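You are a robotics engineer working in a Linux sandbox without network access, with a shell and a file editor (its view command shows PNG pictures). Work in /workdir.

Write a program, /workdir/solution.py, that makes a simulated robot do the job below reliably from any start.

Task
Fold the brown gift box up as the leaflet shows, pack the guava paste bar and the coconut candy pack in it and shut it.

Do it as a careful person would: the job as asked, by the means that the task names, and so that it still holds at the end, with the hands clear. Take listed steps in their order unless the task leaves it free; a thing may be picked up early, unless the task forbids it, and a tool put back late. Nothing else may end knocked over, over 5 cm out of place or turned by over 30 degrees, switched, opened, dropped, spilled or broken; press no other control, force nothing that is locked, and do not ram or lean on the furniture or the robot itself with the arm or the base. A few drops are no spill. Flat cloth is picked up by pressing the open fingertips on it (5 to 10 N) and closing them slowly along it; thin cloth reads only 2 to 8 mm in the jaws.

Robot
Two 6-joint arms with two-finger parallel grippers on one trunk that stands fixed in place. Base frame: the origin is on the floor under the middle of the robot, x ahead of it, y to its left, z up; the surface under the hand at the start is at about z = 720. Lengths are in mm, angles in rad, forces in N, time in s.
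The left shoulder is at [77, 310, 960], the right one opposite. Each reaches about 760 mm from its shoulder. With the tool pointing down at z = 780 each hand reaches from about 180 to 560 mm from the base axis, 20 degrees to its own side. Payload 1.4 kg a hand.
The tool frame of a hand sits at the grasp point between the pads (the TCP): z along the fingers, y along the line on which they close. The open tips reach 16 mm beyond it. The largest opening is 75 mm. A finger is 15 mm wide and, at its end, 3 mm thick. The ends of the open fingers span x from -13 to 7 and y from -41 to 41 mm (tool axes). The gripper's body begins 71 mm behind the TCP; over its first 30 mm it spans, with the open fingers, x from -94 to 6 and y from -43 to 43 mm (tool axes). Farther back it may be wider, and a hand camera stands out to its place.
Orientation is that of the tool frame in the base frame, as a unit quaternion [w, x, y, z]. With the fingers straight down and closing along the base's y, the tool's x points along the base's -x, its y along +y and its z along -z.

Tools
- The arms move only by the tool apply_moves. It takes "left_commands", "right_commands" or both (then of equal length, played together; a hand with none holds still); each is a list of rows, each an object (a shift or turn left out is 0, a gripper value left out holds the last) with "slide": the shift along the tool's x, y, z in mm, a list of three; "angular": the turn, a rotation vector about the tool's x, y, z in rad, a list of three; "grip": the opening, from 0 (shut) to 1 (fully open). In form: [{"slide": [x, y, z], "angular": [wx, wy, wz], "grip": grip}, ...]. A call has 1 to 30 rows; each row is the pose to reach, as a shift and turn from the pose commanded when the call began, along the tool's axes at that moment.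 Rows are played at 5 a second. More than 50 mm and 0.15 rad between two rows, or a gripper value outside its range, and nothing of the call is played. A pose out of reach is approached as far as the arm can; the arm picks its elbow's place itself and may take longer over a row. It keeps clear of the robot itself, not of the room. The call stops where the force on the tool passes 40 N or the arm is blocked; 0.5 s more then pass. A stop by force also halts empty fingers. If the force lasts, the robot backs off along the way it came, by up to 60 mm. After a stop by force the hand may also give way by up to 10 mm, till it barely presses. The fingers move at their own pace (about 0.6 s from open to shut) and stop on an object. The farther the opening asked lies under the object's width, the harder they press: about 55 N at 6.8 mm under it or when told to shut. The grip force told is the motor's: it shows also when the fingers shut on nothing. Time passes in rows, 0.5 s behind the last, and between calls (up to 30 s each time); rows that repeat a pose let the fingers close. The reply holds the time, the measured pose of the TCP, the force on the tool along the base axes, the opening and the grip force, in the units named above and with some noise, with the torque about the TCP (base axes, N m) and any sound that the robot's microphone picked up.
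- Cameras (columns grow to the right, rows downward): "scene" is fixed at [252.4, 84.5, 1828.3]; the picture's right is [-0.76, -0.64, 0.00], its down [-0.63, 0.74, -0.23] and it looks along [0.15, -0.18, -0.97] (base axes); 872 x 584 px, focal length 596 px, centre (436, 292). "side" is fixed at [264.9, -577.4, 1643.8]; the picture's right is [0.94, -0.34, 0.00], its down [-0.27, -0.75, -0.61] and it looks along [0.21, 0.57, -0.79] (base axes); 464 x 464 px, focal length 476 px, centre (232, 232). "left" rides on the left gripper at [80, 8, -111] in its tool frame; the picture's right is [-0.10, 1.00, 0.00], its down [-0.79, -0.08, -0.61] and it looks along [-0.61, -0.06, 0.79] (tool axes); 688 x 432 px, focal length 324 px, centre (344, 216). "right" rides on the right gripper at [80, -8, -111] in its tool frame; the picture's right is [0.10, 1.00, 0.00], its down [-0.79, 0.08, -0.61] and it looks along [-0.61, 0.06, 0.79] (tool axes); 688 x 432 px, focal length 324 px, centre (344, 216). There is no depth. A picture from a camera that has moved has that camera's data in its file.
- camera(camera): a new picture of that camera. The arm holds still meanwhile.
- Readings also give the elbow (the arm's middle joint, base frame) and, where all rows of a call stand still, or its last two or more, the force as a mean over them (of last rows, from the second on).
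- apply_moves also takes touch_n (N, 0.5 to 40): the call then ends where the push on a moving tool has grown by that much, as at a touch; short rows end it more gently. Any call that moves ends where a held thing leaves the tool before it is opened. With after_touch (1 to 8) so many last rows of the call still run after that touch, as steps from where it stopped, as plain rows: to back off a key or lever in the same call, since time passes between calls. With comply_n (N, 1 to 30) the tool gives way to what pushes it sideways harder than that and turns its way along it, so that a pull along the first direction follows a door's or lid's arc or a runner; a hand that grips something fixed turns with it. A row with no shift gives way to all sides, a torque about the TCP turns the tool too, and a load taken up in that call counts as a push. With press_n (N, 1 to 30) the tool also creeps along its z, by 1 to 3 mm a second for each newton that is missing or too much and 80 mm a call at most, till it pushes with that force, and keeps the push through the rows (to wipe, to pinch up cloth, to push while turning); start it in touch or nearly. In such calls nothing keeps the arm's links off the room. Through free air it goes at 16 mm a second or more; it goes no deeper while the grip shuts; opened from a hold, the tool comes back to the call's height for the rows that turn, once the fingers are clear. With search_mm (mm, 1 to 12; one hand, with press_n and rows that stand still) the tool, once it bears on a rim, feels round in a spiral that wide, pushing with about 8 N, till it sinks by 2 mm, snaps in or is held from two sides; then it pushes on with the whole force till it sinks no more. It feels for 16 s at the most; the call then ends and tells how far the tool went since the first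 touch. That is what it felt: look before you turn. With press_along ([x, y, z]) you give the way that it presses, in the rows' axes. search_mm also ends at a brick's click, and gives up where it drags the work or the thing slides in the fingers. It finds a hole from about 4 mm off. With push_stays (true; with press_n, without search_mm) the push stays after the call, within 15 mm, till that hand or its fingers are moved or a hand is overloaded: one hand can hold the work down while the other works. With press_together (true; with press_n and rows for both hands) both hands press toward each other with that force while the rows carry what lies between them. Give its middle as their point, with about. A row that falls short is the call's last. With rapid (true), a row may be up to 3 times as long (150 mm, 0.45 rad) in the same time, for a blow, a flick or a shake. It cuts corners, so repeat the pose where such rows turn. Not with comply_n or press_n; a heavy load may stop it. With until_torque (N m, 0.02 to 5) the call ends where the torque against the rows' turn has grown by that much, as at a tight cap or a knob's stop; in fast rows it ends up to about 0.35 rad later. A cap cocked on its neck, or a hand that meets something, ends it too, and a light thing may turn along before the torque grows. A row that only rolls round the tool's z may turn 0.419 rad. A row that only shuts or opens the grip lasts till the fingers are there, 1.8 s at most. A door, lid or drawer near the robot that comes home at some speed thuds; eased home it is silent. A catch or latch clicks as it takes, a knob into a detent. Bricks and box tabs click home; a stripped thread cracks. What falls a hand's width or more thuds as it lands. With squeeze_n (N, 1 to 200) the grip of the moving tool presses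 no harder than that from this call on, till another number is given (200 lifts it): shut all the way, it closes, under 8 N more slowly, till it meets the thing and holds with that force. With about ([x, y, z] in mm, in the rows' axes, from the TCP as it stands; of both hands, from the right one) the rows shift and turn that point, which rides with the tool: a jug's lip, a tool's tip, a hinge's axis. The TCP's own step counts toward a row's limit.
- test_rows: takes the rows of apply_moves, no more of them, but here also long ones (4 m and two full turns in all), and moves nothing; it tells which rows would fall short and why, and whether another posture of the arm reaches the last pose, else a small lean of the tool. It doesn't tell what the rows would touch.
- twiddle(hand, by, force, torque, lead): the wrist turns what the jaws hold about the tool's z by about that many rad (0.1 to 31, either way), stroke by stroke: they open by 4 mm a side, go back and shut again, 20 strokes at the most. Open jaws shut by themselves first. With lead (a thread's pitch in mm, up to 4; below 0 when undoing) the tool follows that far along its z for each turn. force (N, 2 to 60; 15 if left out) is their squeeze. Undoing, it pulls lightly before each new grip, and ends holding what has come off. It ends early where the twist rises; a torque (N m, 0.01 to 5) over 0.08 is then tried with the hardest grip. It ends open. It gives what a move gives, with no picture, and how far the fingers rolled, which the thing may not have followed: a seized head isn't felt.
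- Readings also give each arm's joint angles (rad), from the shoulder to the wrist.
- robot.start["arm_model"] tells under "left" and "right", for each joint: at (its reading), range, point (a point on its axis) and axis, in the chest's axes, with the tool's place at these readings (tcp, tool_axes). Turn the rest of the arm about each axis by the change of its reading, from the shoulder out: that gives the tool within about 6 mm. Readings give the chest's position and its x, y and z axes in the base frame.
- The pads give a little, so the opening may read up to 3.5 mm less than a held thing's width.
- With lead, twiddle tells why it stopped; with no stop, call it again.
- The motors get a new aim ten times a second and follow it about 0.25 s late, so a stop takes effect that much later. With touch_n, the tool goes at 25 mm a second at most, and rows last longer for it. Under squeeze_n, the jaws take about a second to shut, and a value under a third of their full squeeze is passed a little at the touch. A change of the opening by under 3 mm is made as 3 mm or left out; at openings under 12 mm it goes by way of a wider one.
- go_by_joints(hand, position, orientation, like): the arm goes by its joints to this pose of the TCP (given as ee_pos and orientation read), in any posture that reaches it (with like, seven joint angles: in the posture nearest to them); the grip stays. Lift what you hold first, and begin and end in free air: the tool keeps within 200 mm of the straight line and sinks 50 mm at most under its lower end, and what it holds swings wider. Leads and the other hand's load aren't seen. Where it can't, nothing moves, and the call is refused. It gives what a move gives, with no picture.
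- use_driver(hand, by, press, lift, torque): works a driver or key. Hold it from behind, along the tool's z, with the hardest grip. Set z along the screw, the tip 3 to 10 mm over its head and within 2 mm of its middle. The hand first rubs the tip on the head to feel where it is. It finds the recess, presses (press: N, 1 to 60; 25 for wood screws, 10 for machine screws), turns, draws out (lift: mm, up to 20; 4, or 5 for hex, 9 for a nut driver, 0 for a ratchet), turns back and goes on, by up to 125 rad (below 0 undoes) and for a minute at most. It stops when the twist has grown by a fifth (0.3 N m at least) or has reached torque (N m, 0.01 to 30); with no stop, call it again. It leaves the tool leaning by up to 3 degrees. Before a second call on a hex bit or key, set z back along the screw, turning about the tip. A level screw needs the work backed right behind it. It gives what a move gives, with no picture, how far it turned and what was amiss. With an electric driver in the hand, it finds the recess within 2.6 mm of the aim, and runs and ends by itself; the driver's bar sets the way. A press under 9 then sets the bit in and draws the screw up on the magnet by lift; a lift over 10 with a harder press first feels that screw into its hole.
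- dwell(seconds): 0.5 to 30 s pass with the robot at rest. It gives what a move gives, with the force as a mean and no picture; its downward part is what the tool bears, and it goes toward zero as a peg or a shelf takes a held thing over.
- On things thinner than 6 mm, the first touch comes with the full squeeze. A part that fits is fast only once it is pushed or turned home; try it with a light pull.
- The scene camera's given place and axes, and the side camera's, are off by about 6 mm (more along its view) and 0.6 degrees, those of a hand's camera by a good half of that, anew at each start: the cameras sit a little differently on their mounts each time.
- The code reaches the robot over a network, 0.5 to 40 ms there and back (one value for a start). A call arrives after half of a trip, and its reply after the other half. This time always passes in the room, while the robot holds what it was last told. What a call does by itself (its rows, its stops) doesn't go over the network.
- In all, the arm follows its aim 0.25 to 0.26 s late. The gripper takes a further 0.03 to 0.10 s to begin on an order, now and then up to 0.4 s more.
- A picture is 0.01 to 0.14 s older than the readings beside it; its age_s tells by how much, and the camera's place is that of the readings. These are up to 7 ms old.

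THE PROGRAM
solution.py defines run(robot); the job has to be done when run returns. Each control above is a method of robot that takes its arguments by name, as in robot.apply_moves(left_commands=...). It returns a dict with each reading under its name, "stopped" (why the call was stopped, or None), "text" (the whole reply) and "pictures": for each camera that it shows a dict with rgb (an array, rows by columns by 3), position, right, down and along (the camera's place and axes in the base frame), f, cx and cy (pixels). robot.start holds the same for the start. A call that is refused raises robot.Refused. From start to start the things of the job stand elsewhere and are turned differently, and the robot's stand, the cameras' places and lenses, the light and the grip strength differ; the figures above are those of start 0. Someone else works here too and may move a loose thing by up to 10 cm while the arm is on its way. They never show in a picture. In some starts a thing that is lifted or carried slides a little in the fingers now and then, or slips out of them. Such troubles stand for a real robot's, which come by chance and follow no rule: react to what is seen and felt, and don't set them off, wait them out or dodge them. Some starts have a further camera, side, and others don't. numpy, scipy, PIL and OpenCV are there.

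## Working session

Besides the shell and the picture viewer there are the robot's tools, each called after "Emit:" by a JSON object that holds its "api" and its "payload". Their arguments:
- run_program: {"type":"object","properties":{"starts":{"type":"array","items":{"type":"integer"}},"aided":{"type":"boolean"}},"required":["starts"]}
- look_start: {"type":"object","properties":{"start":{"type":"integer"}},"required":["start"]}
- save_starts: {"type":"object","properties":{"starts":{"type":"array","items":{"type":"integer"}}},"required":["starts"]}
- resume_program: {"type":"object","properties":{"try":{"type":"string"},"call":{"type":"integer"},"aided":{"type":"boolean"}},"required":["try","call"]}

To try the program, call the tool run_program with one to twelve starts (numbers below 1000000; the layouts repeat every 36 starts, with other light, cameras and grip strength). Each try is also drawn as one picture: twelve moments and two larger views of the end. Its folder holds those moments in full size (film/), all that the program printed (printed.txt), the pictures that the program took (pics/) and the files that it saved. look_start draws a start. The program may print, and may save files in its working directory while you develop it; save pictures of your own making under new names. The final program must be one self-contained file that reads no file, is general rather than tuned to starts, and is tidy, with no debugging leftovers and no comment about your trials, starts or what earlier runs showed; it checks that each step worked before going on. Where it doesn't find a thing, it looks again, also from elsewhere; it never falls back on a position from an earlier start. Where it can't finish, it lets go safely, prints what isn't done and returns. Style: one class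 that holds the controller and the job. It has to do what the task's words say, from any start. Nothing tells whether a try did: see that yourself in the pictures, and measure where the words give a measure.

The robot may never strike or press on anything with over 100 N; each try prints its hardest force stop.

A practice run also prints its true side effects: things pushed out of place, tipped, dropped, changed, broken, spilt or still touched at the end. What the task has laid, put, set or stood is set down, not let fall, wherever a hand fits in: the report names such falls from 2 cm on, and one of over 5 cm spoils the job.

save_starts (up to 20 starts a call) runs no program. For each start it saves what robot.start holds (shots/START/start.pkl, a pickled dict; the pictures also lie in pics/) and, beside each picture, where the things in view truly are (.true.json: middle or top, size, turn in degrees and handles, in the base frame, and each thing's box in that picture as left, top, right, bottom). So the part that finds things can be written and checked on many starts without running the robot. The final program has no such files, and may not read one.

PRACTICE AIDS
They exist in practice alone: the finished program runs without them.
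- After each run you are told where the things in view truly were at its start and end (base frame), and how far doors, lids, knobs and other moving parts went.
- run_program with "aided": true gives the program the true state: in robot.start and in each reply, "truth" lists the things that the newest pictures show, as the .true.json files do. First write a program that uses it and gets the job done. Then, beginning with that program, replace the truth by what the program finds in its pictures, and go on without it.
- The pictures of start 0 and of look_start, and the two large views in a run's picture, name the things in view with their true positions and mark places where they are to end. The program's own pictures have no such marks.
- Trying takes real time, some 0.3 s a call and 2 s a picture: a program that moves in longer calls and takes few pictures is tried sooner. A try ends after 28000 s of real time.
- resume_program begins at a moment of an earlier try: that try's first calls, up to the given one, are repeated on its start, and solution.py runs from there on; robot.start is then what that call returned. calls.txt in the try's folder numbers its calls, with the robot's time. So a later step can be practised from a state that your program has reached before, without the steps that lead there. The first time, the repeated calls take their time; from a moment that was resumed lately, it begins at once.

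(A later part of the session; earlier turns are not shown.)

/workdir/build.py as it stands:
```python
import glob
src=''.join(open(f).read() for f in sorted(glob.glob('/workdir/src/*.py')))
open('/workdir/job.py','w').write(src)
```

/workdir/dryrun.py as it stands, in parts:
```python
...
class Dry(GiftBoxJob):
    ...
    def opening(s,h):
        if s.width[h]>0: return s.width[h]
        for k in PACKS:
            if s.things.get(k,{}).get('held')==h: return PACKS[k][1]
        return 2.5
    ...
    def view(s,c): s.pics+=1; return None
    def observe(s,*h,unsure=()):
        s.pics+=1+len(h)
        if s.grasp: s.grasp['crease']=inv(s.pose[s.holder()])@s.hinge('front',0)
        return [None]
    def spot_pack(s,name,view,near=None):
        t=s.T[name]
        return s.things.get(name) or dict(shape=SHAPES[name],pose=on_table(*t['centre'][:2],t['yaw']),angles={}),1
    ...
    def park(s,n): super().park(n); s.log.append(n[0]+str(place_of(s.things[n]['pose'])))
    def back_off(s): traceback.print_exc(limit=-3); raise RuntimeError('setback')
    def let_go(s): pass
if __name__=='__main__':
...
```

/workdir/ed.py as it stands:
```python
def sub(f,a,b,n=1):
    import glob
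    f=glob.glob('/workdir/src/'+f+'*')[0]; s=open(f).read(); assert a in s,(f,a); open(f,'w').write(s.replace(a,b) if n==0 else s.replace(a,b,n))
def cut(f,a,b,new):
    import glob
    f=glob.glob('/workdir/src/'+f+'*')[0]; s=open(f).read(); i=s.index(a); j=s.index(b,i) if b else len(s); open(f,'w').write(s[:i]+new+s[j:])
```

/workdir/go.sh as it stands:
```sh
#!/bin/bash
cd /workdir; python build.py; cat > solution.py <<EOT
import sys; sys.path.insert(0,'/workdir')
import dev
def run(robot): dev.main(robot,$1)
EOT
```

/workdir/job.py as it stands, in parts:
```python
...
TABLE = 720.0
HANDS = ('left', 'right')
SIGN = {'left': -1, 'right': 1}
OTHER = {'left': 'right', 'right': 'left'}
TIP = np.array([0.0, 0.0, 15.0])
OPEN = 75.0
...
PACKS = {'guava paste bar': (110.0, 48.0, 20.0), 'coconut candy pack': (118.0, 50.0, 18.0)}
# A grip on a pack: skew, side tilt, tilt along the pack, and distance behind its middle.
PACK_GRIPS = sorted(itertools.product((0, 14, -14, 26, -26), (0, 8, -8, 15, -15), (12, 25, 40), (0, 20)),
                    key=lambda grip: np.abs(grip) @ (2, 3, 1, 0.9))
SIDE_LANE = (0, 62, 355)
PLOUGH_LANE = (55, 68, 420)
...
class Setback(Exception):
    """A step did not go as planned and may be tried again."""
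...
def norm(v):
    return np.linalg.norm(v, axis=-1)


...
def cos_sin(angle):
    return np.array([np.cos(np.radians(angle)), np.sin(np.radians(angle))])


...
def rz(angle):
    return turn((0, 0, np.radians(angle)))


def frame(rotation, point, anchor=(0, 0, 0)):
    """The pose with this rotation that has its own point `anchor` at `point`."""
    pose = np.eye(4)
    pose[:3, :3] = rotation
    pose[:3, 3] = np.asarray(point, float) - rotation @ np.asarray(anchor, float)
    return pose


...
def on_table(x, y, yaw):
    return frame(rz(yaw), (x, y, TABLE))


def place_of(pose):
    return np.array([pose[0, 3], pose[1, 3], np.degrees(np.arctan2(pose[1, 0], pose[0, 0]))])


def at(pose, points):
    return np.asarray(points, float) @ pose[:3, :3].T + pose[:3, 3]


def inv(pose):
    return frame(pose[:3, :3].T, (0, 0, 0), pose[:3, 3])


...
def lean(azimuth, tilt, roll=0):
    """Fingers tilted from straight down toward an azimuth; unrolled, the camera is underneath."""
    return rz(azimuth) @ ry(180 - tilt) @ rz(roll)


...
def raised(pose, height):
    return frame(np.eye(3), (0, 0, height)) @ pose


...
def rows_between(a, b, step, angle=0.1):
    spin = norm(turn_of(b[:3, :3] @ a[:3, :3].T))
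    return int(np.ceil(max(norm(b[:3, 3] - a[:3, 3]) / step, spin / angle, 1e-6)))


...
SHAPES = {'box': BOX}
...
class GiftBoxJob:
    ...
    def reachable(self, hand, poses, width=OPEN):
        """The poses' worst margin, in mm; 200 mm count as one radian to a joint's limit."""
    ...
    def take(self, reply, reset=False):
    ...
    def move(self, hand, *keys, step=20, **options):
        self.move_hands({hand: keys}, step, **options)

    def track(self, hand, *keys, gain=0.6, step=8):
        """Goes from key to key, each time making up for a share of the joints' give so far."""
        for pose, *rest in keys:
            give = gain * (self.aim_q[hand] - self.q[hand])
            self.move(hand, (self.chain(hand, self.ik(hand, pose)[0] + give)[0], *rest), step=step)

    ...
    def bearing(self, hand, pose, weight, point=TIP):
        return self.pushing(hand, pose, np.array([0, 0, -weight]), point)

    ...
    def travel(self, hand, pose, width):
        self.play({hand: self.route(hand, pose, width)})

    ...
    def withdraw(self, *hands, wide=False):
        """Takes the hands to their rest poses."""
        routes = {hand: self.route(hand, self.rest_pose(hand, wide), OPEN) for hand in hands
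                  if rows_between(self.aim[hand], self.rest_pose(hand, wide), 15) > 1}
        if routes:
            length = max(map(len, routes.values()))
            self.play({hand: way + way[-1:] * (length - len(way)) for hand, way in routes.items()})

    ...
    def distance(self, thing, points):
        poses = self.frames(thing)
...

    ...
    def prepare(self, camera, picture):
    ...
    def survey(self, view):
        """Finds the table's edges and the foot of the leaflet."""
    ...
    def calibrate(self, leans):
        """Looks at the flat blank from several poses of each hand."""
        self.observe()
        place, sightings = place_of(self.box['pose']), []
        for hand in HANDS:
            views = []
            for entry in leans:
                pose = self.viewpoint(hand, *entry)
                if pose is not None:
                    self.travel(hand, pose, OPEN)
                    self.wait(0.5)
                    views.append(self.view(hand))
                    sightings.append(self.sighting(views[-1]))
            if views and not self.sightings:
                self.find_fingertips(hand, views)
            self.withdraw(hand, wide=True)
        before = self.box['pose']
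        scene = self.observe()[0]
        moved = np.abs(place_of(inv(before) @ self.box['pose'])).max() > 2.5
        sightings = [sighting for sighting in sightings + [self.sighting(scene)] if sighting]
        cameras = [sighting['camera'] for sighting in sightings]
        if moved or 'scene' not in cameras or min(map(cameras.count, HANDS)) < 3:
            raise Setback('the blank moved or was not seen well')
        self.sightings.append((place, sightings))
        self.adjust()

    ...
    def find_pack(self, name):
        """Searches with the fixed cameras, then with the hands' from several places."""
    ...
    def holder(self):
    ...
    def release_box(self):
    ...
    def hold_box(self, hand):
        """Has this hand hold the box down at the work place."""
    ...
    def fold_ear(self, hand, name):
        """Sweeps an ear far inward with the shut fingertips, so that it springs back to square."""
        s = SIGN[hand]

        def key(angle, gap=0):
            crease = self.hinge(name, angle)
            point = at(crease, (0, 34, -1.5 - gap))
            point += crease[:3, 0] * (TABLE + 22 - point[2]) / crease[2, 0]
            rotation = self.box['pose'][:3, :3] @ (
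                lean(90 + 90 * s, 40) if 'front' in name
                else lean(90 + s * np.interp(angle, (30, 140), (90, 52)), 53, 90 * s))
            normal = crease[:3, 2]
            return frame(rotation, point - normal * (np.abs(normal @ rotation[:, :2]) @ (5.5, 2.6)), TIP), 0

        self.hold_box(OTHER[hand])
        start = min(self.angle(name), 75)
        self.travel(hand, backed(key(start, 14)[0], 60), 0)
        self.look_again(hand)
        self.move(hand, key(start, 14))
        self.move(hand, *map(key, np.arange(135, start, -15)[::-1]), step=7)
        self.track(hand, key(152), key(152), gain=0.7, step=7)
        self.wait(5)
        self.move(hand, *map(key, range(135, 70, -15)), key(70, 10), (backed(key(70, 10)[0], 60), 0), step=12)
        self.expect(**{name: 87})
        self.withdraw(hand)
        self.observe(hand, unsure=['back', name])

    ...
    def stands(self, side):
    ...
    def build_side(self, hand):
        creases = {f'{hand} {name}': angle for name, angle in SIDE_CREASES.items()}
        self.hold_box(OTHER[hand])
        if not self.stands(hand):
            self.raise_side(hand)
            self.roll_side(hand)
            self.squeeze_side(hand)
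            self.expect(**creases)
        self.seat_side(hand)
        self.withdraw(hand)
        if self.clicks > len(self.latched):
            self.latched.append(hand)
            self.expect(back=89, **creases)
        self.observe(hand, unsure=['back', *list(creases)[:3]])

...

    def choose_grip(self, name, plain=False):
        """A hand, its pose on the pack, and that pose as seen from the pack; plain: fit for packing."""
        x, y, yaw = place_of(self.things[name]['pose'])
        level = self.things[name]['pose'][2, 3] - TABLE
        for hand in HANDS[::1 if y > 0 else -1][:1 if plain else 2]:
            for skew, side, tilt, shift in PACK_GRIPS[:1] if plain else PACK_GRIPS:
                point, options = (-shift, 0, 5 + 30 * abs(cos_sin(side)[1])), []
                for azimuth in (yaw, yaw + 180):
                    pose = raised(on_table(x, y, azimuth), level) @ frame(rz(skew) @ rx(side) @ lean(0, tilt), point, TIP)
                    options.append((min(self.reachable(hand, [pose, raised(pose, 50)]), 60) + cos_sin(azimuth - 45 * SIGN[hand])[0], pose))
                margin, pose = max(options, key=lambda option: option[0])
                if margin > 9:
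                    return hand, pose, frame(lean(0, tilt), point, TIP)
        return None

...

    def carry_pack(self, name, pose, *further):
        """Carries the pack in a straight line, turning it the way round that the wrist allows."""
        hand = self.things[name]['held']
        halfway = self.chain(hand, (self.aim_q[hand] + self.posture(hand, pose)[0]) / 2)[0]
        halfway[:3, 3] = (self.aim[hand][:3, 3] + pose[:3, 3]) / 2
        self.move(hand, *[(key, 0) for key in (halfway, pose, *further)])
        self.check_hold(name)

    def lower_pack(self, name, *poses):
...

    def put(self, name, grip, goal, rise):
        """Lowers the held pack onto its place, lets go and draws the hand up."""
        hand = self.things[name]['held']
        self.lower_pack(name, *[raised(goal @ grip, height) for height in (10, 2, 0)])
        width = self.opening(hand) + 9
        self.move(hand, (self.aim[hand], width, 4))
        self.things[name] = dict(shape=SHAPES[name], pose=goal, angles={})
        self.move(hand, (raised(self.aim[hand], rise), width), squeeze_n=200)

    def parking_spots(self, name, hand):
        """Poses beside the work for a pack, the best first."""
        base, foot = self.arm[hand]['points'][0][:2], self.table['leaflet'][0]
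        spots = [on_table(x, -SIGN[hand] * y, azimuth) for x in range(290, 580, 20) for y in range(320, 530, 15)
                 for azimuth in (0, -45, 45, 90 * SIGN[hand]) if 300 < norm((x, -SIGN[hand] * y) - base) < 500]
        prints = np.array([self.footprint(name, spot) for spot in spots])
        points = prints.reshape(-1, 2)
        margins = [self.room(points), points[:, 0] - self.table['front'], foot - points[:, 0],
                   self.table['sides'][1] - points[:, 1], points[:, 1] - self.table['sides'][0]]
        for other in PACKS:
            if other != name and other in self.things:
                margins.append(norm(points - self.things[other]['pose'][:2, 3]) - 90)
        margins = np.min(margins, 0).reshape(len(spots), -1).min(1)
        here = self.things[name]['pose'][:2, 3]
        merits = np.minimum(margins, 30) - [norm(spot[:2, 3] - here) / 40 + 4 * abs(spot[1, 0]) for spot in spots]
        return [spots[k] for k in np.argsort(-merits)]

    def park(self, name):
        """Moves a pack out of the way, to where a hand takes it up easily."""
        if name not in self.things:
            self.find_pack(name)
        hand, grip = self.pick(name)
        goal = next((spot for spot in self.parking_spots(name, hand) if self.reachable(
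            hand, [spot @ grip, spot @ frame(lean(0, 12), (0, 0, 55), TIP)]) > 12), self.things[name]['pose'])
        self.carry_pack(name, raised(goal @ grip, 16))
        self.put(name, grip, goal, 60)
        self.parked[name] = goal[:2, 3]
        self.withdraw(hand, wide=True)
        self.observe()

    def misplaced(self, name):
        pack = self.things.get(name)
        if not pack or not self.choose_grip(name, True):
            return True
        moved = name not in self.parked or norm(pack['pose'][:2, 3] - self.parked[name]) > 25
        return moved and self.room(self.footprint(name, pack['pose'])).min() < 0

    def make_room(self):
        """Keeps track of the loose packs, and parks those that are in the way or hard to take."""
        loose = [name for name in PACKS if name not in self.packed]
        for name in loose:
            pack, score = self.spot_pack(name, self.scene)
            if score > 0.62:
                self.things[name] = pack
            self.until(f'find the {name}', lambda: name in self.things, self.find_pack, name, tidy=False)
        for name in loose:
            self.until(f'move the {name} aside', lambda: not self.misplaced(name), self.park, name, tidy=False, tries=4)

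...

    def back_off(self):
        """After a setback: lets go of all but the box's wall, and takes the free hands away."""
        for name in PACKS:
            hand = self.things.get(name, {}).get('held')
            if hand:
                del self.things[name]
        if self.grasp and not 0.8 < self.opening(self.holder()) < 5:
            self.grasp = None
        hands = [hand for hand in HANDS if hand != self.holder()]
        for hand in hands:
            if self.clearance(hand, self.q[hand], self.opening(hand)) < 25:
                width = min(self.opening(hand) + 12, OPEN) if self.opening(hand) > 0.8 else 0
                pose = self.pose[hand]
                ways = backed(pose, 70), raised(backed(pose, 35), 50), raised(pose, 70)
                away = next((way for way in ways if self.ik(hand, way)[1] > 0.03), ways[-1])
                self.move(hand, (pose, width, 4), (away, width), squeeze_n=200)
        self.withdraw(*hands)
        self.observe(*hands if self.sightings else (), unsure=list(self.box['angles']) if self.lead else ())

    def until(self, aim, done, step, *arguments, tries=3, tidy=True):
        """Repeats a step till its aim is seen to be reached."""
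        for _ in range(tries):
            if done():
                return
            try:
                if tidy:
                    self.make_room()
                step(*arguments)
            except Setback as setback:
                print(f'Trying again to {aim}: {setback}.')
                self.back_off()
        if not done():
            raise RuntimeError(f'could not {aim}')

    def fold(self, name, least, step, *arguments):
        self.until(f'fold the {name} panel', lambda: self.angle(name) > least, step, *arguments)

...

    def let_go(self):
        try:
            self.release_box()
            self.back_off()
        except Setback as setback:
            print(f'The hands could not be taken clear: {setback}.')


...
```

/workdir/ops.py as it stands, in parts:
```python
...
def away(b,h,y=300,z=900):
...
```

View /workdir/v/ov.png

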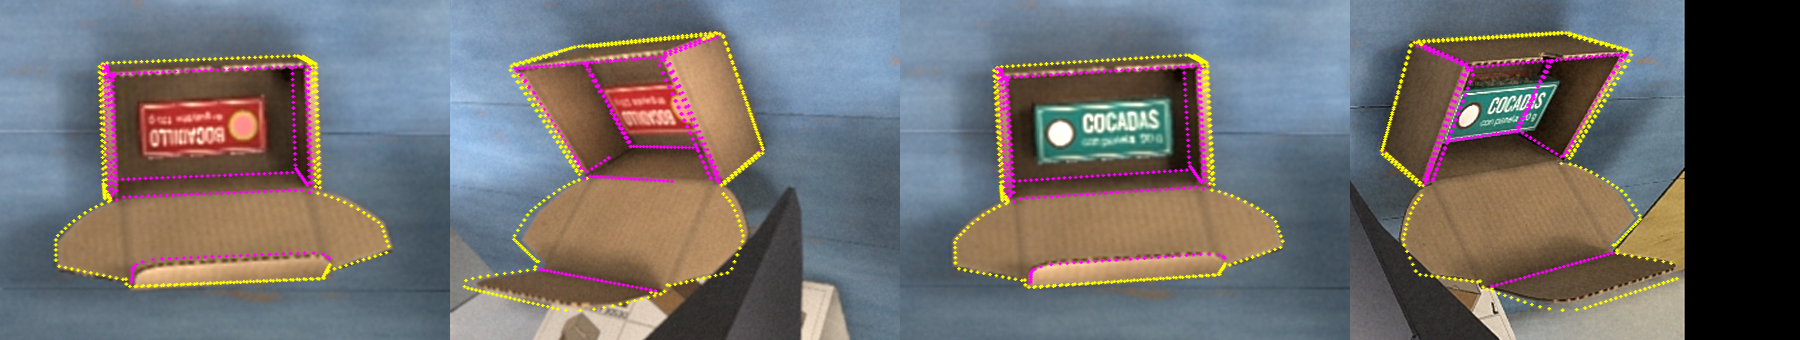

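```bash
cd /workdir; cat > e.py <<'E'
from ed import *
cut('a','# A grip on a pack','SIDE_LANE','''# A grip on a pack: the tilt along it, the distance behind its middle, and the skew.
PACK_GRIPS = [(12, 0, 0), (25, 0, 0), (25, 20, 0), (12, 0, 12), (12, 0, -12), (38, 0, 0), (38, 20, 0)]
''')
cut('g','    def choose_grip','    def carry_pack','''    def over_box(self, name):
        """How far the pack's nearest and farthest points lie outside the finished box's floor."""
        if len(self.latched) < 2 or name not in self.things:
            return np.inf, np.inf
        points = at(inv(self.box['pose']) @ self.things[name]['pose'], SHAPES[name]['points'])[:, :2]
        outside = (np.abs(points) - (80, 50)).max(1)
        return outside.min(), outside.max()

    @staticmethod
    def lookout(pose):
        """The pose, over a grip on a pack, from which the hand's camera sees all of the pack."""
        return raised(pose @ frame(np.eye(3), (28, 0, -50)), 25)

    def choose_grip(self, name, plain=False):
        """A hand, its pose on the pack, and that pose as seen from the pack; plain: fit for packing."""
        x, y, yaw = place_of(self.things[name]['pose'])
        level = 30 * (self.over_box(name)[0] < 0)
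        for hand in HANDS[::1 if y > 0 else -1][:1 if plain else 2]:
            for tilt, shift, skew in PACK_GRIPS[:1] if plain else PACK_GRIPS:
                grip, options = frame(lean(0, tilt), (-shift, 0, 5), TIP), []
                for azimuth in (yaw + skew, yaw + skew + 180):
                    pose = raised(on_table(x, y, azimuth), level) @ grip
                    margin = self.reachable(hand, [pose, raised(pose, 45), self.lookout(pose)])
                    options.append((min(margin, 60) + cos_sin(azimuth - 45 * SIGN[hand])[0], pose))
                margin, pose = max(options, key=lambda option: option[0])
                if margin > 9:
                    return hand, pose, grip
        return None

    def drag(self, name):
        """Slides a pack that the fingers cannot get round toward its side of the table, under a fingertip."""
        start = self.things[name]['pose'][:3, 3] + (0, 0, PACKS[name][2])
        hand = 'left' if start[1] > 0 else 'right'
        s, (dx, dy, _) = SIGN[hand], start - self.arm[hand]['points'][0]
        ways = [np.linspace(start, start + (*130 * cos_sin(heading), 0), 7) for heading in range(0, 360, 15)]
        way = min(ways, key=lambda way: norm(way[-1, :2] - (400, -s * 380))
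                  + 3 * max(60 - self.distance(self.box, way[1:]).min(), 0))
        rotations = [lean(np.degrees(np.arctan2(dy, dx)), tilt, 90 * s) for tilt in (10, 25, 40, 55, 65)]
        rotation = next((rotation for rotation in rotations if self.reachable(
            hand, [frame(rotation, point, TIP) for point in (start + (0, 0, 40), start, way[-1])], 0) > 10), None)
        if rotation is None:
            raise Setback(f'the {name} is out of reach')

        def key(point, height=0, weight=0, rows=1):
            return self.bearing(hand, frame(rotation, point + (0, 0, height), TIP), weight), 0, rows

        if hand == self.holder():
            self.release_box()
        self.travel(hand, key(start, 40)[0], 0)
        self.track(hand, key(start, 14), key(start, 8), gain=0.7)
        self.move(hand, key(start, rows=2), key(start, 0, 3, 3), *[key(point, 0, 3) for point in way], step=10)
        self.move(hand, key(way[-1], rows=2), key(way[-1], 60))
        self.things[name]['pose'] = on_table(*way[-1, :2], place_of(self.things[name]['pose'])[2])
        self.withdraw(hand, wide=True)
        self.observe()

    def hover(self, name, plain):
        """Brings a hand over a pack, and follows it till the hand's camera shows it where it is thought to be."""
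        choice = self.choose_grip(name, plain)
        hand = choice and choice[0]
        if hand and hand == self.holder():
            self.release_box()
        for _ in range(3):
            if not choice or choice[0] != hand:
                break
            self.travel(hand, self.lookout(choice[1]), OPEN)
            self.things[name], score = self.spot_pack(name, self.view(hand), self.things[name]['pose'][:2, 3])
            if score < 0.4:
                del self.things[name]
                raise Setback(f'the {name} is gone')
            before, choice = choice, self.choose_grip(name, plain)
            if choice and choice[0] == hand and rows_between(before[1], choice[1], 22, 0.26) == 1:
                return choice
        raise Setback(f'the {name} does not lie within reach')

    def pick(self, name, plain=False):
        """Takes a pack up gently; returns the hand and its pose as seen from the pack."""
        hand, pose, grip = self.hover(name, plain)
        self.move(hand, (raised(pose, 45), OPEN), (raised(pose, 28), OPEN))
        self.track(hand, (raised(pose, 8), OPEN), (pose, OPEN, 2), gain=0.7)
        self.move(hand, (self.aim[hand], 0, 7), squeeze_n=12)
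        self.things[name].update(held=hand, home=pose)
        self.carry_pack(name, raised(pose, 16))
        return hand, grip

    def in_fingers(self, name):
        hand = self.things.get(name, {}).get('held')
        return hand and abs(self.opening(hand) - PACKS[name][1] + 1) < 6

    def check_hold(self, name):
        if not self.in_fingers(name):
            raise Setback(f'the {name} is not in the fingers')

''')
cut('g','    def put(self','    def parking_spots','''    def put(self, name, pose, rise):
        """Lowers the hand with the pack to a pose, lets go and draws the hand up."""
        hand = self.things[name]['held']
        self.lower_pack(name, *[raised(pose, height) for height in (10, 2, 0)])
        width = self.opening(hand) + 9
        self.move(hand, (self.aim[hand], width, 4))
        self.things[name] = dict(shape=SHAPES[name], pose=on_table(*place_of(pose)), angles={})
        self.move(hand, (raised(self.aim[hand], rise), width), squeeze_n=200)

    def put_back(self, name):
        """Sets a pack down where it was taken up."""
        home, here = self.things[name]['home'], self.pose[self.things[name]['held']]
        top = TABLE + (100 if norm(here[:2, 3] - self.box['pose'][:2, 3]) < 170 else 36)
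        self.carry_pack(name, raised(here, max(top - here[2, 3], 0)))
        self.carry_pack(name, raised(home, top - home[2, 3]))
        self.put(name, home, 60)

''')
cut('g','        hand, grip = self.pick(name)\n','    def misplaced','''        if not self.choose_grip(name):
            return self.drag(name)
        hand, grip = self.pick(name)
        plain = frame(lean(0, PACK_GRIPS[0][0]), (0, 0, 5), TIP)
        goal = next((spot for spot in self.parking_spots(name, hand) if self.reachable(
            hand, [spot @ grip, spot @ plain, self.lookout(spot @ plain)]) > 20), self.things[name]['pose'])
        self.carry_pack(name, raised(goal @ grip, 16))
        self.put(name, goal @ grip, 60)
        self.things[name]['pose'], self.parked[name] = goal, goal[:2, 3]
        self.withdraw(hand, wide=True)
        self.observe()

''')
cut('g','    def make_room',None,'''    def track_packs(self):
        """Updates the loose packs from the scene camera's picture, and notes those that lie in the box."""
        for name in PACKS:
            if name not in self.packed:
                pack, score = self.spot_pack(name, self.scene)
                if score > 0.62:
                    self.things[name] = pack
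                self.until(f'find the {name}', lambda: name in self.things, self.find_pack, name, tidy=False)
                if self.over_box(name)[1] < 9:
                    self.packed.append(name)
                    del self.things[name]

    def make_room(self):
        """Parks the loose packs that are in the way or hard to take."""
        self.track_packs()
        for name in PACKS:
            self.until(f'move the {name} aside', lambda: name in self.packed or not self.misplaced(name),
                       self.park, name, tidy=False, tries=6)

    def pack(self, name):
        """Lays a pack into the box, along it and on top of what is there."""
        level = 3 + sum(PACKS[other][2] for other in self.packed)
        self.release_box()
        hand, grip = self.pick(name, plain=True)
        s = SIGN[hand]

        def goal(out=0, height=level):
            return self.box['pose'] @ frame(rz(90 + 90 * s), (s * out, 4, height)) @ grip

        self.carry_pack(name, goal(215, 16), goal(175, 82))
        self.observe(hand)
        self.carry_pack(name, goal(0, 82))
        self.lower_pack(name, goal(0, 74), goal(0, 50))
        self.put(name, goal(), 85 - level)
        del self.things[name]
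        self.withdraw(hand)
        self.observe(hand)
        self.track_packs()
''')
cut('g','        if name not in self.things:\n            self.find_pack(name)\n        if not self.choose','        if not self.choose','''        if name not in self.things:
            return self.find_pack(name)
''')
sub('g','''        self.withdraw(hand, wide=True)
        self.observe()

    def hover''','''        self.withdraw(hand, wide=True)
        self.observe()
        self.track_packs()

    def hover''')
cut('h','    def back_off','        if self.grasp and not','''    def back_off(self):
        """After a setback: sets down or lets go of all but the box's wall, and takes the free hands away."""
        for name in PACKS:
            if self.in_fingers(name):
                self.put_back(name)
            elif self.things.get(name, {}).get('held'):
                del self.things[name]
''')
cut('h','    def until','    def fold(','''    def recover(self):
        for _ in range(3):
            try:
                return self.back_off()
            except Setback as setback:
                print(f'The hands are not clear yet: {setback}.')

    def until(self, aim, done, step, *arguments, tries=3, tidy=True):
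        """Repeats a step till its aim is seen to be reached."""
        for _ in range(tries):
            if done():
                return
            try:
                if tidy:
                    self.make_room()
                if not done():
                    step(*arguments)
            except Setback as setback:
                print(f'Trying again to {aim}: {setback}.')
                self.recover()
        if not done():
            raise RuntimeError(f'could not {aim}')

''')
cut('h','    def let_go','\n\ndef run','''    def let_go(self):
        try:
            self.release_box()
        except Setback:
            self.grasp = None
        self.recover()
''')
E
python e.py; python build.py; cat > t8.py <<'E'
from dryrun import *
import collections
rng=np.random.default_rng(0)
C=collections.Counter()
for n in range(36):
    j=Dry(n); v=j.prepare('scene',j.robot.start['pictures']['scene']); t=j.T['brown gift box']; j.box['pose']=on_table(*t['centre'][:2],t['yaw']); j.survey(v)
    out=[]
    for name in PACKS:
        t=j.T[name]; j.things[name]=dict(shape=SHAPES[name],pose=on_table(*t['centre'][:2],t['yaw']),angles={})
        c=j.choose_grip(name)
        if c: k=(c[0][0],round(np.degrees(np.arccos(-c[2][2,2]))),round(-at(c[2],TIP)[0]))
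        else:
            k='drag'; j.withdraw(*HANDS,wide=True); j.track_packs=lambda:0
            try: j.drag(name); k='drag'+str(place_of(j.things[name]['pose']))+str(bool(j.choose_grip(name)))+str(j.bad)
            except Setback as e: k=str(e)
        out.append(k)
    print(n,*out,round(j.table['leaflet'][0]))
E
python t8.py
```

```text
0 ('l', 12, 0) ('r', 12, 0) 724
1 ('l', 12, 0) ('r', 12, 0) 644
2 ('l', 12, 0) ('r', 12, 0) 668
3 ('l', 12, 0) ('r', 12, 0) 660
4 ('l', 12, 0) ('r', 12, 0) 656
5 ('l', 12, 0) ('r', 12, 0) 660
6 ('l', 12, 0) ('r', 12, 0) 624
7 ('l', 12, 0) ('r', 12, 0) 740
8 ('l', 12, 0) ('r', 12, 0) 700
9 ('l', 12, 0) ('r', 12, 0) 688
10 ('l', 38, 0) ('r', 25, 0) 804
11 ('l', 25, 0) ('r', 12, 0) 740
12 ('l', 12, 0) ('r', 12, 0) 704
13 ('l', 12, 0) ('r', 12, 0) 744
14 ('l', 12, 0) ('r', 12, 0) 697
15 ('l', 12, 0) ('r', 12, 0) 648
16 ('l', 12, 0) ('r', 12, 0) 624
17 ('l', 12, 0) ('r', 12, 0) 702
18 drag[ 506.  258. -112.]True{'withdraw:right head': (-5.7, 'call1 row0/4 ball19 [ 138. -509. 1088.   24.]'), 'withdraw:right clear': (-5.7, 'row0/4 other536 box288'), 'drag:pack': (-0.23, '')} ('r', 12, 0) 792
19 ('l', 12, 0) ('r', 12, 0) 604
20 ('l', 12, 0) ('r', 12, 0) 612
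21 drag[444. 401. -14.]True{'drag:pack': (-0.26, '')} ('r', 12, 0) 644
22 ('l', 12, 0) ('r', 12, 0) 784
23 ('l', 12, 0) ('r', 12, 0) 676
24 ('l', 12, 0) ('r', 12, 0) 680
25 ('l', 12, 0) ('r', 12, 0) 684
26 ('l', 12, 0) ('r', 12, 0) 832
27 ('l', 12, 0) ('r', 12, 0) 684
28 ('l', 12, 0) ('r', 12, 0) 712
29 ('l', 12, 0) ('r', 12, 0) 652
30 ('l', 12, 0) ('r', 12, 0) 680
31 ('l', 12, 0) ('r', 25, 0) 746
32 ('l', 12, 0) ('r', 12, 0) 784
33 ('l', 12, 0) ('r', 12, 0) 644
34 ('l', 12, 0) ('r', 12, 0) 676
35 ('l', 25, 0) ('r', 12, 0) 776
```

```bash
cd /workdir; cat > e.py <<'E'
from ed import *
sub('g','raised(pose @ frame(np.eye(3), (28, 0, -50)), 25)','raised(pose @ frame(np.eye(3), (22, 0, -50)), 32)')
sub('g','''85 - level)
        del self.things[name]
''','''85 - level)
''')
sub('f','''        self.hold_box(OTHER[hand])
        if not self.stands(hand):''','''        self.hold_box(OTHER[hand])
        clicks = self.clicks
        if not self.stands(hand):''')
sub('f','if self.clicks > len(self.latched):','if self.clicks > clicks:')
E
python e.py; ./go.sh ""; python dryrun.py 21 19 | cut -c1-220
```

```text
== 21 The box is folded, packed and shut.
left [386.  -8. 360.] 425 calls 344 sim 710 pics 130 cpu 7 +++++ +++++ g[444. 401. -14.] g[550. 380. -90.] c[ 510. -410.    0.] S -+++++++ -+++++++
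== 19 The box is folded, packed and shut.
left [368.  -8. 360.] 425 calls 320 sim 667 pics 127 cpu 6 +++++ +++++ S S -+++++++ -+++++++
/workdir/job.py:1114: RuntimeWarning: divide by zero encountered in scalar divide
  weight = min(10, 50 / norm((self.bearing(hand, pose, 1) - pose)[:3, 3]))
```

Emit:
{"api": "run_program", "payload": {"starts": [0,7,18,24,26,21,10,19,2,29,17,6], "aided": true}}

```text
start 0: the program ran to its end; ended at 435 s after 257 calls; force stops 0; side effects: none; picture: runs/069_start0/film.png
truly, at the start (base frame, mm): brown gift box middle [388.0, -30.0, 721.0], turned -74.0 degrees; guava paste bar middle [537.0, 252.0, 730.0], turned 142.0 degrees; brown gift box inside top [392.0, -29.0, 723.0], turned -74.0 degrees; coconut candy pack middle [570.0, -299.0, 729.0], turned 52.0 degrees; brown gift box left inner wall middle [335.0, 151.0, 721.0], turned to -0.0 degrees (shut 90.0, open 0.0); brown gift box right inner wall middle [441.0, -211.0, 721.0], turned to -0.0 degrees (shut 90.0, open 0.0); brown gift box right front ear middle [340.0, -156.0, 721.0], turned to -0.0 degrees (shut 90.0, open 0.0); brown gift box right wall top middle [431.0, -179.0, 721.0], turned to -0.0 degrees (shut 90.0, open 0.0); brown gift box left wall top middle [344.0, 118.0, 721.0], turned to -0.0 degrees (shut 90.0, open 0.0)
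truly, at the end (base frame, mm): brown gift box middle [421.0, -2.0, 721.0], turned -90.0 degrees; guava paste bar middle [488.0, 471.0, 730.0], turned -180.0 degrees; brown gift box inside top [425.0, -2.0, 723.0], turned -90.0 degrees; coconut candy pack middle [570.0, -299.0, 729.0], turned 52.0 degrees; brown gift box right inner wall middle [421.0, -190.0, 722.0], turned to 0.0 degrees (shut 90.0, open 0.0); brown gift box left inner wall middle [421.0, 187.0, 722.0], turned to 0.0 degrees (shut 90.0, open 0.0); brown gift box right wall top middle [421.0, -156.0, 722.0], turned to -0.0 degrees (shut 90.0, open 0.0); brown gift box left wall top middle [421.0, 153.0, 722.0], turned to 0.0 degrees (shut 90.0, open 0.0); brown gift box left lid wing middle [507.0, 98.0, 829.0], turned to 0.1 degrees (shut 90.0, open 0.0); brown gift box right lid wing middle [507.0, -102.0, 829.0], turned to -0.3 degrees (shut 90.0, open 0.0); brown gift box right front ear middle [352.0, -109.0, 746.0], turned to 0.0 degrees (shut 90.0, open 0.0); brown gift box left front ear middle [352.0, 106.0, 746.0], turned to 0.1 degrees (shut 90.0, open 0.0); brown gift box right outer wall middle [421.0, -122.0, 722.0], turned to 0.5 degrees (shut 90.0, open 0.0); brown gift box left outer wall middle [421.0, 118.0, 722.0], turned to 0.4 degrees (shut 90.0, open 0.0); brown gift box left back ear middle [459.0, 89.0, 756.0], turned to 74.2 degrees (shut 90.0, open 0.0); brown gift box right back ear middle [489.0, -107.0, 748.0], turned to -22.7 degrees (shut 90.0, open 0.0)
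truly, parts that move: brown gift box left inner wall turns from 90 (shut) to 0 (open) degrees: -0 at the start, -0 to -0 on the way, 0 at the end; brown gift box right inner wall turns from 90 (shut) to 0 (open) degrees: -0 at the start, -0 to -0 on the way, 0 at the end; brown gift box right front ear turns from 90 (shut) to 0 (open) degrees: -0 at the start, -0 to -0 on the way, 0 at the end; brown gift box right wall top turns from 90 (shut) to 0 (open) degrees: -0 at the start, -0 to -0 on the way, -0 at the end; brown gift box left wall top turns from 90 (shut) to 0 (open) degrees: -0 at the start, -0 to -0 on the way, 0 at the end; brown gift box right outer wall turns from 90 (shut) to 0 (open) degrees: -0 at the start, -0 to 0.5 on the way, 0.5 at the end; brown gift box front wall turns from 90 (shut) to 0 (open) degrees: 0 at the start, 0 to 92 on the way, 53.1 at the end; brown gift box left front ear turns from 90 (shut) to 0 (open) degrees: -0 at the start, -0 to 0.1 on the way, 0.1 at the end
Trying again to move the guava paste bar aside: the guava paste bar is not in the fingers.
Trying again to turn the blank: a move was stopped: stopped in row 27 (left hand): the arm was blocked (hand on something outside); the commanded pose is now the measured one.
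Not done: could not fold the left back ear panel.

start 7: the program ran to its end; ended at 676 s after 400 calls; force stops 1, the hardest at 40 N; side effects: none; picture: runs/069_start7/film.png
truly, at the start (base frame, mm): brown gift box middle [520.0, -36.0, 721.0], turned 102.0 degrees; guava paste bar middle [497.0, 243.0, 730.0], turned 7.0 degrees; brown gift box inside top [516.0, -37.0, 723.0], turned 102.0 degrees; coconut candy pack middle [537.0, -293.0, 729.0], turned 1.0 degrees; brown gift box left lid wing middle [379.0, -168.0, 721.0], turned to 0.0 degrees (shut 90.0, open 0.0); brown gift box left back ear middle [462.0, -158.0, 721.0], turned to 0.0 degrees (shut 90.0, open 0.0); brown gift box lid middle [359.0, -70.0, 721.0], turned to -0.0 degrees (shut 90.0, open 0.0); brown gift box back wall middle [438.0, -53.0, 721.0], turned to -0.0 degrees (shut 90.0, open 0.0); brown gift box tuck flap middle [283.0, -85.0, 721.0], turned to -0.0 degrees (shut 90.0, open 0.0); brown gift box left wall top middle [551.0, -188.0, 721.0], turned to -0.0 degrees (shut 90.0, open 0.0); brown gift box left outer wall middle [544.0, -154.0, 721.0], turned to -0.0 degrees (shut 90.0, open 0.0); brown gift box left inner wall middle [558.0, -221.0, 721.0], turned to -0.0 degrees (shut 90.0, open 0.0); brown gift box right lid wing middle [339.0, 28.0, 721.0], turned to 0.0 degrees (shut 90.0, open 0.0); brown gift box left front ear middle [621.0, -125.0, 721.0], turned to -0.0 degrees (shut 90.0, open 0.0); brown gift box right back ear middle [418.0, 52.0, 721.0], turned to 0.0 degrees (shut 90.0, open 0.0); brown gift box front wall middle [601.0, -20.0, 721.0], turned to 0.0 degrees (shut 90.0, open 0.0)
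truly, at the end (base frame, mm): brown gift box middle [426.0, 4.0, 721.0], turned -89.0 degrees; guava paste bar middle [499.0, 406.0, 730.0], turned 0.0 degrees; brown gift box inside top [430.0, 5.0, 723.0], turned -89.0 degrees; coconut candy pack middle [513.0, -486.0, 729.0], turned 0.0 degrees; brown gift box left inner wall middle [422.0, 193.0, 722.0], turned to -0.0 degrees (shut 90.0, open 0.0); brown gift box left lid wing middle [487.0, 106.0, 833.0], turned to -1.2 degrees (shut 90.0, open 0.0); brown gift box left wall top middle [423.0, 159.0, 722.0], turned to -0.0 degrees (shut 90.0, open 0.0); brown gift box right lid wing middle [490.0, -94.0, 833.0], turned to 0.4 degrees (shut 90.0, open 0.0); brown gift box left front ear middle [372.0, 111.0, 752.0], turned to 0.0 degrees (shut 90.0, open 0.0); brown gift box right wall top middle [427.0, -81.0, 784.0], turned to 94.7 degrees (shut 90.0, open 0.0); brown gift box left outer wall middle [424.0, 124.0, 722.0], turned to 0.5 degrees (shut 90.0, open 0.0); brown gift box left back ear middle [490.0, 108.0, 752.0], turned to -40.4 degrees (shut 90.0, open 0.0); brown gift box right outer wall middle [427.0, -84.0, 753.0], turned to 89.6 degrees (shut 90.0, open 0.0); brown gift box right front ear middle [398.0, -81.0, 752.0], turned to 89.5 degrees (shut 90.0, open 0.0); brown gift box right inner wall middle [427.0, -77.0, 753.0], turned to 84.6 degrees (shut 90.0, open 0.0); brown gift box right back ear middle [456.0, -80.0, 752.0], turned to 89.4 degrees (shut 90.0, open 0.0)
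truly, parts that move: brown gift box left lid wing turns from 90 (shut) to 0 (open) degrees: 0 at the start, -1.2 to 0.1 on the way, -1.2 at the end; brown gift box left back ear turns from 90 (shut) to 0 (open) degrees: 0 at the start, -73.9 to 0.1 on the way, -40.4 at the end; brown gift box lid turns from 90 (shut) to 0 (open) degrees: -0 at the start, -31.5 to 12 on the way, -13.5 at the end; brown gift box back wall turns from 90 (shut) to 0 (open) degrees: -0 at the start, -0 to 159.8 on the way, 90 at the end; brown gift box tuck flap turns from 90 (shut) to 0 (open) degrees: -0 at the start, -0 to 43 on the way, 16.5 at the end; brown gift box left wall top turns from 90 (shut) to 0 (open) degrees: -0 at the start, -0 to -0 on the way, -0 at the end; brown gift box left outer wall turns from 90 (shut) to 0 (open) degrees: -0 at the start, -0 to 0.7 on the way, 0.5 at the end; brown gift box left inner wall turns from 90 (shut) to 0 (open) degrees: -0 at the start, -0 to -0 on the way, -0 at the end
Trying again to fold the front panel: a move was stopped: stopped in row 18 (right hand): the force on the tool passed its limit at 40 N (the readings are from after the stop); the commanded pose is now the measured one.
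Not done: could not fold the left back ear panel.

start 18: the program ran to its end; ended at 598 s after 353 calls; force stops 0; side effects: none; picture: runs/069_start18/film.png
truly, at the start (base frame, mm): brown gift box middle [539.0, -194.0, 721.0], turned 50.0 degrees; guava paste bar middle [598.0, 166.0, 730.0], turned -112.0 degrees; brown gift box inside top [535.0, -191.0, 723.0], turned 50.0 degrees; coconut candy pack middle [572.0, -413.0, 729.0], turned -52.0 degrees; brown gift box left inner wall middle [418.0, -339.0, 721.0], turned to -0.0 degrees (shut 90.0, open 0.0); brown gift box left wall top middle [440.0, -313.0, 721.0], turned to -0.0 degrees (shut 90.0, open 0.0); brown gift box left outer wall middle [462.0, -286.0, 721.0], turned to -0.0 degrees (shut 90.0, open 0.0)
truly, at the end (base frame, mm): brown gift box middle [419.0, -3.0, 721.0], turned -91.0 degrees; guava paste bar middle [549.0, 318.0, 730.0], turned 90.0 degrees; brown gift box inside top [423.0, -3.0, 723.0], turned -91.0 degrees; coconut candy pack middle [528.0, -438.0, 729.0], turned 0.0 degrees; brown gift box right inner wall middle [416.0, -191.0, 722.0], turned to -0.0 degrees (shut 90.0, open 0.0); brown gift box right lid wing middle [482.0, -104.0, 833.0], turned to -1.3 degrees (shut 90.0, open 0.0); brown gift box right wall top middle [416.0, -157.0, 722.0], turned to -0.0 degrees (shut 90.0, open 0.0); brown gift box left lid wing middle [485.0, 96.0, 833.0], turned to 0.0 degrees (shut 90.0, open 0.0); brown gift box right front ear middle [365.0, -109.0, 752.0], turned to 0.0 degrees (shut 90.0, open 0.0); brown gift box left wall top middle [420.0, 83.0, 784.0], turned to 94.2 degrees (shut 90.0, open 0.0); brown gift box right outer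 wall middle [417.0, -123.0, 722.0], turned to 0.4 degrees (shut 90.0, open 0.0); brown gift box left outer wall middle [420.0, 86.0, 753.0], turned to 89.6 degrees (shut 90.0, open 0.0); brown gift box left front ear middle [391.0, 83.0, 752.0], turned to 89.4 degrees (shut 90.0, open 0.0); brown gift box right back ear middle [484.0, -106.0, 751.0], turned to -40.5 degrees (shut 90.0, open 0.0); brown gift box left inner wall middle [420.0, 79.0, 753.0], turned to 85.1 degrees (shut 90.0, open 0.0); brown gift box left back ear middle [449.0, 82.0, 752.0], turned to 89.4 degrees (shut 90.0, open 0.0)
truly, parts that move: brown gift box left inner wall turns from 90 (shut) to 0 (open) degrees: -0 at the start, -0 to 110.3 on the way, 85.1 at the end; brown gift box left wall top turns from 90 (shut) to 0 (open) degrees: -0 at the start, -0.1 to 99.2 on the way, 94.2 at the end; brown gift box left outer wall turns from 90 (shut) to 0 (open) degrees: -0 at the start, -0.2 to 90.4 on the way, 89.6 at the end; brown gift box left front ear turns from 90 (shut) to 0 (open) degrees: -0 at the start, -0 to 151.5 on the way, 89.4 at the end; brown gift box left back ear turns from 90 (shut) to 0 (open) degrees: 0 at the start, -74.1 to 147.5 on the way, 89.4 at the end; brown gift box left lid wing turns from 90 (shut) to 0 (open) degrees: 0 at the start, 0 to 0 on the way, 0 at the end; brown gift box tuck flap turns from 90 (shut) to 0 (open) degrees: -0 at the start, -0 to 43.1 on the way, 16.8 at the end; brown gift box right lid wing turns from 90 (shut) to 0 (open) degrees: 0 at the start, -2.1 to 0.1 on the way, -1.3 at the end
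Not done: could not fold the right back ear panel.

start 24: the program ran to its end; ended at 644 s after 384 calls; force stops 0; side effects: none; picture: runs/069_start24/film.png
truly, at the start (base frame, mm): brown gift box middle [352.0, -17.0, 721.0], turned -141.0 degrees; guava paste bar middle [338.0, 247.0, 730.0], turned -106.0 degrees; brown gift box inside top [355.0, -20.0, 723.0], turned -141.0 degrees; coconut candy pack middle [378.0, -389.0, 729.0], turned -44.0 degrees; brown gift box front wall middle [300.0, 48.0, 721.0], turned to 0.0 degrees (shut 90.0, open 0.0); brown gift box right front ear middle [217.0, -21.0, 721.0], turned to -0.0 degrees (shut 90.0, open 0.0); brown gift box left front ear middle [385.0, 114.0, 721.0], turned to -0.0 degrees (shut 90.0, open 0.0); brown gift box right back ear middle [320.0, -148.0, 721.0], turned to 0.0 degrees (shut 90.0, open 0.0); brown gift box right wall top middle [232.0, -114.0, 721.0], turned to -0.0 degrees (shut 90.0, open 0.0); brown gift box right outer wall middle [259.0, -92.0, 721.0], turned to -0.0 degrees (shut 90.0, open 0.0); brown gift box right inner wall middle [205.0, -135.0, 721.0], turned to -0.0 degrees (shut 90.0, open 0.0); brown gift box right lid wing middle [378.0, -207.0, 721.0], turned to 0.0 degrees (shut 90.0, open 0.0); brown gift box left outer wall middle [446.0, 59.0, 721.0], turned to -0.0 degrees (shut 90.0, open 0.0); brown gift box back wall middle [405.0, -81.0, 721.0], turned to -0.0 degrees (shut 90.0, open 0.0); brown gift box lid middle [456.0, -145.0, 721.0], turned to -0.0 degrees (shut 90.0, open 0.0); brown gift box left wall top middle [473.0, 81.0, 721.0], turned to -0.0 degrees (shut 90.0, open 0.0)
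truly, at the end (base frame, mm): brown gift box middle [411.0, 9.0, 721.0], turned -88.0 degrees; guava paste bar middle [339.0, 411.0, 730.0], turned -180.0 degrees; brown gift box inside top [415.0, 9.0, 723.0], turned -88.0 degrees; coconut candy pack middle [374.0, -483.0, 729.0], turned 0.0 degrees; brown gift box left lid wing middle [474.0, 111.0, 832.0], turned to -1.3 degrees (shut 90.0, open 0.0); brown gift box left wall top middle [407.0, 94.0, 786.0], turned to 70.0 degrees (shut 90.0, open 0.0); brown gift box right lid wing middle [481.0, -89.0, 832.0], turned to 0.0 degrees (shut 90.0, open 0.0); brown gift box right wall top middle [414.0, -77.0, 784.0], turned to 94.6 degrees (shut 90.0, open 0.0); brown gift box left outer wall middle [407.0, 97.0, 753.0], turned to 89.7 degrees (shut 90.0, open 0.0); brown gift box left front ear middle [378.0, 92.0, 752.0], turned to 89.5 degrees (shut 90.0, open 0.0); brown gift box left inner wall middle [407.0, 89.0, 756.0], turned to 106.9 degrees (shut 90.0, open 0.0); brown gift box left back ear middle [437.0, 95.0, 752.0], turned to 89.5 degrees (shut 90.0, open 0.0); brown gift box right outer wall middle [414.0, -80.0, 753.0], turned to 89.6 degrees (shut 90.0, open 0.0); brown gift box right front ear middle [385.0, -78.0, 752.0], turned to 89.4 degrees (shut 90.0, open 0.0); brown gift box right inner wall middle [414.0, -73.0, 753.0], turned to 84.8 degrees (shut 90.0, open 0.0); brown gift box right back ear middle [444.0, -75.0, 752.0], turned to 89.4 degrees (shut 90.0, open 0.0)
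truly, parts that move: brown gift box front wall turns from 90 (shut) to 0 (open) degrees: 0 at the start, 0 to 91.3 on the way, 89.6 at the end; brown gift box right front ear turns from 90 (shut) to 0 (open) degrees: -0 at the start, -0 to 150.4 on the way, 89.4 at the end; brown gift box left front ear turns from 90 (shut) to 0 (open) degrees: -0 at the start, -0 to 155.5 on the way, 89.5 at the end; brown gift box right back ear turns from 90 (shut) to 0 (open) degrees: 0 at the start, -73 to 145.1 on the way, 89.4 at the end; brown gift box right wall top turns from 90 (shut) to 0 (open) degrees: -0 at the start, -0 to 99.4 on the way, 94.6 at the end; brown gift box right outer wall turns from 90 (shut) to 0 (open) degrees: -0 at the start, -0 to 90.4 on the way, 89.6 at the end; brown gift box right inner wall turns from 90 (shut) to 0 (open) degrees: -0 at the start, -0 to 103.7 on the way, 84.8 at the end; brown gift box right lid wing turns from 90 (shut) to 0 (open) degrees: 0 at the start, 0 to 0 on the way, 0 at the end
Not done: could not lock the left side wall.

start 26: the program ran to its end; ended at 859 s after 530 calls; force stops 0; side effects: none; picture: runs/069_start26/film.png
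truly, at the start (base frame, mm): brown gift box middle [545.0, 3.0, 721.0], turned 73.0 degrees; guava paste bar middle [579.0, 349.0, 730.0], turned 37.0 degrees; brown gift box inside top [542.0, 4.0, 723.0], turned 73.0 degrees; coconut candy pack middle [471.0, -385.0, 729.0], turned -156.0 degrees; brown gift box right lid wing middle [418.0, 147.0, 721.0], turned to 0.0 degrees (shut 90.0, open 0.0); brown gift box tuck flap middle [314.0, 75.0, 721.0], turned to -0.0 degrees (shut 90.0, open 0.0); brown gift box lid middle [388.0, 52.0, 721.0], turned to -0.0 degrees (shut 90.0, open 0.0); brown gift box right back ear middle [499.0, 130.0, 721.0], turned to 0.0 degrees (shut 90.0, open 0.0); brown gift box back wall middle [466.0, 28.0, 721.0], turned to -0.0 degrees (shut 90.0, open 0.0); brown gift box left lid wing middle [359.0, -44.0, 721.0], turned to 0.0 degrees (shut 90.0, open 0.0); brown gift box right outer wall middle [581.0, 118.0, 721.0], turned to -0.0 degrees (shut 90.0, open 0.0); brown gift box right wall top middle [591.0, 151.0, 721.0], turned to -0.0 degrees (shut 90.0, open 0.0); brown gift box left back ear middle [436.0, -76.0, 721.0], turned to 0.0 degrees (shut 90.0, open 0.0); brown gift box right inner wall middle [601.0, 183.0, 721.0], turned to -0.0 degrees (shut 90.0, open 0.0); brown gift box right front ear middle [655.0, 82.0, 721.0], turned to -0.0 degrees (shut 90.0, open 0.0); brown gift box left outer wall middle [510.0, -112.0, 721.0], turned to -0.0 degrees (shut 90.0, open 0.0)
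truly, at the end (base frame, mm): brown gift box middle [427.0, -3.0, 721.0], turned -91.0 degrees; guava paste bar middle [432.0, -4.0, 733.0], turned -91.0 degrees; brown gift box inside top [431.0, -3.0, 723.0], turned -91.0 degrees; coconut candy pack middle [437.0, -16.0, 752.0], turned -91.0 degrees; brown gift box right wall top middle [425.0, -88.0, 784.0], turned to 94.6 degrees (shut 90.0, open 0.0); brown gift box left wall top middle [428.0, 82.0, 784.0], turned to 94.5 degrees (shut 90.0, open 0.0); brown gift box right outer wall middle [425.0, -91.0, 753.0], turned to 89.6 degrees (shut 90.0, open 0.0); brown gift box right front ear middle [396.0, -87.0, 752.0], turned to 89.4 degrees (shut 90.0, open 0.0); brown gift box right lid wing middle [424.0, -78.0, 766.0], turned to 94.1 degrees (shut 90.0, open 0.0); brown gift box left front ear middle [399.0, 83.0, 752.0], turned to 89.4 degrees (shut 90.0, open 0.0); brown gift box left outer wall middle [428.0, 86.0, 753.0], turned to 89.6 degrees (shut 90.0, open 0.0); brown gift box right inner wall middle [425.0, -84.0, 753.0], turned to 84.7 degrees (shut 90.0, open 0.0); brown gift box right back ear middle [454.0, -88.0, 751.0], turned to 89.5 degrees (shut 90.0, open 0.0); brown gift box left inner wall middle [428.0, 79.0, 753.0], turned to 84.8 degrees (shut 90.0, open 0.0); brown gift box left lid wing middle [427.0, 62.0, 770.0], turned to 123.2 degrees (shut 90.0, open 0.0); brown gift box left back ear middle [457.0, 82.0, 751.0], turned to 89.5 degrees (shut 90.0, open 0.0)
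truly, parts that move: brown gift box right lid wing turns from 90 (shut) to 0 (open) degrees: 0 at the start, -1.3 to 166.2 on the way, 94.1 at the end; brown gift box tuck flap turns from 90 (shut) to 0 (open) degrees: -0 at the start, -0 to 124 on the way, 95.3 at the end; brown gift box lid turns from 90 (shut) to 0 (open) degrees: -0 at the start, -51.3 to 84 on the way, 83.7 at the end; brown gift box right back ear turns from 90 (shut) to 0 (open) degrees: 0 at the start, -69.7 to 147 on the way, 89.5 at the end; brown gift box back wall turns from 90 (shut) to 0 (open) degrees: -0 at the start, -0.1 to 158.5 on the way, 90.9 at the end; brown gift box left lid wing turns from 90 (shut) to 0 (open) degrees: 0 at the start, 0 to 165.1 on the way, 123.2 at the end; brown gift box right outer wall turns from 90 (shut) to 0 (open) degrees: -0 at the start, -0 to 90.4 on the way, 89.6 at the end; brown gift box right wall top turns from 90 (shut) to 0 (open) degrees: -0 at the start, -0 to 99.5 on the way, 94.6 at the end
Trying again to turn the blank: a move was stopped: stopped in row 3 (right hand): the arm was blocked (hand on something outside); the commanded pose is now the measured one.
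The box is folded, packed and shut.

start 21: the program did not end by itself; ended at 69 s after 51 calls; force stops 0; side effects: none; picture: runs/069_start21/film.png
truly, at the start (base frame, mm): brown gift box middle [387.0, 41.0, 721.0], turned -41.0 degrees; guava paste bar middle [318.0, 367.0, 730.0], turned -14.0 degrees; brown gift box inside top [389.0, 44.0, 723.0], turned -41.0 degrees; coconut candy pack middle [508.0, -234.0, 729.0], turned 44.0 degrees; brown gift box left lid wing middle [420.0, 231.0, 721.0], turned to 0.0 degrees (shut 90.0, open 0.0); brown gift box left back ear middle [360.0, 173.0, 721.0], turned to 0.0 degrees (shut 90.0, open 0.0); brown gift box lid middle [495.0, 164.0, 721.0], turned to -0.0 degrees (shut 90.0, open 0.0); brown gift box back wall middle [442.0, 104.0, 721.0], turned to -0.0 degrees (shut 90.0, open 0.0); brown gift box tuck flap middle [547.0, 223.0, 721.0], turned to -0.0 degrees (shut 90.0, open 0.0); brown gift box left outer wall middle [297.0, 121.0, 721.0], turned to -0.0 degrees (shut 90.0, open 0.0); brown gift box left wall top middle [270.0, 144.0, 721.0], turned to -0.0 degrees (shut 90.0, open 0.0); brown gift box left inner wall middle [245.0, 166.0, 721.0], turned to -0.0 degrees (shut 90.0, open 0.0); brown gift box right lid wing middle [570.0, 98.0, 721.0], turned to 0.0 degrees (shut 90.0, open 0.0); brown gift box right back ear middle [521.0, 31.0, 721.0], turned to 0.0 degrees (shut 90.0, open 0.0); brown gift box left front ear middle [252.0, 51.0, 721.0], turned to -0.0 degrees (shut 90.0, open 0.0); brown gift box front wall middle [332.0, -21.0, 721.0], turned to 0.0 degrees (shut 90.0, open 0.0)
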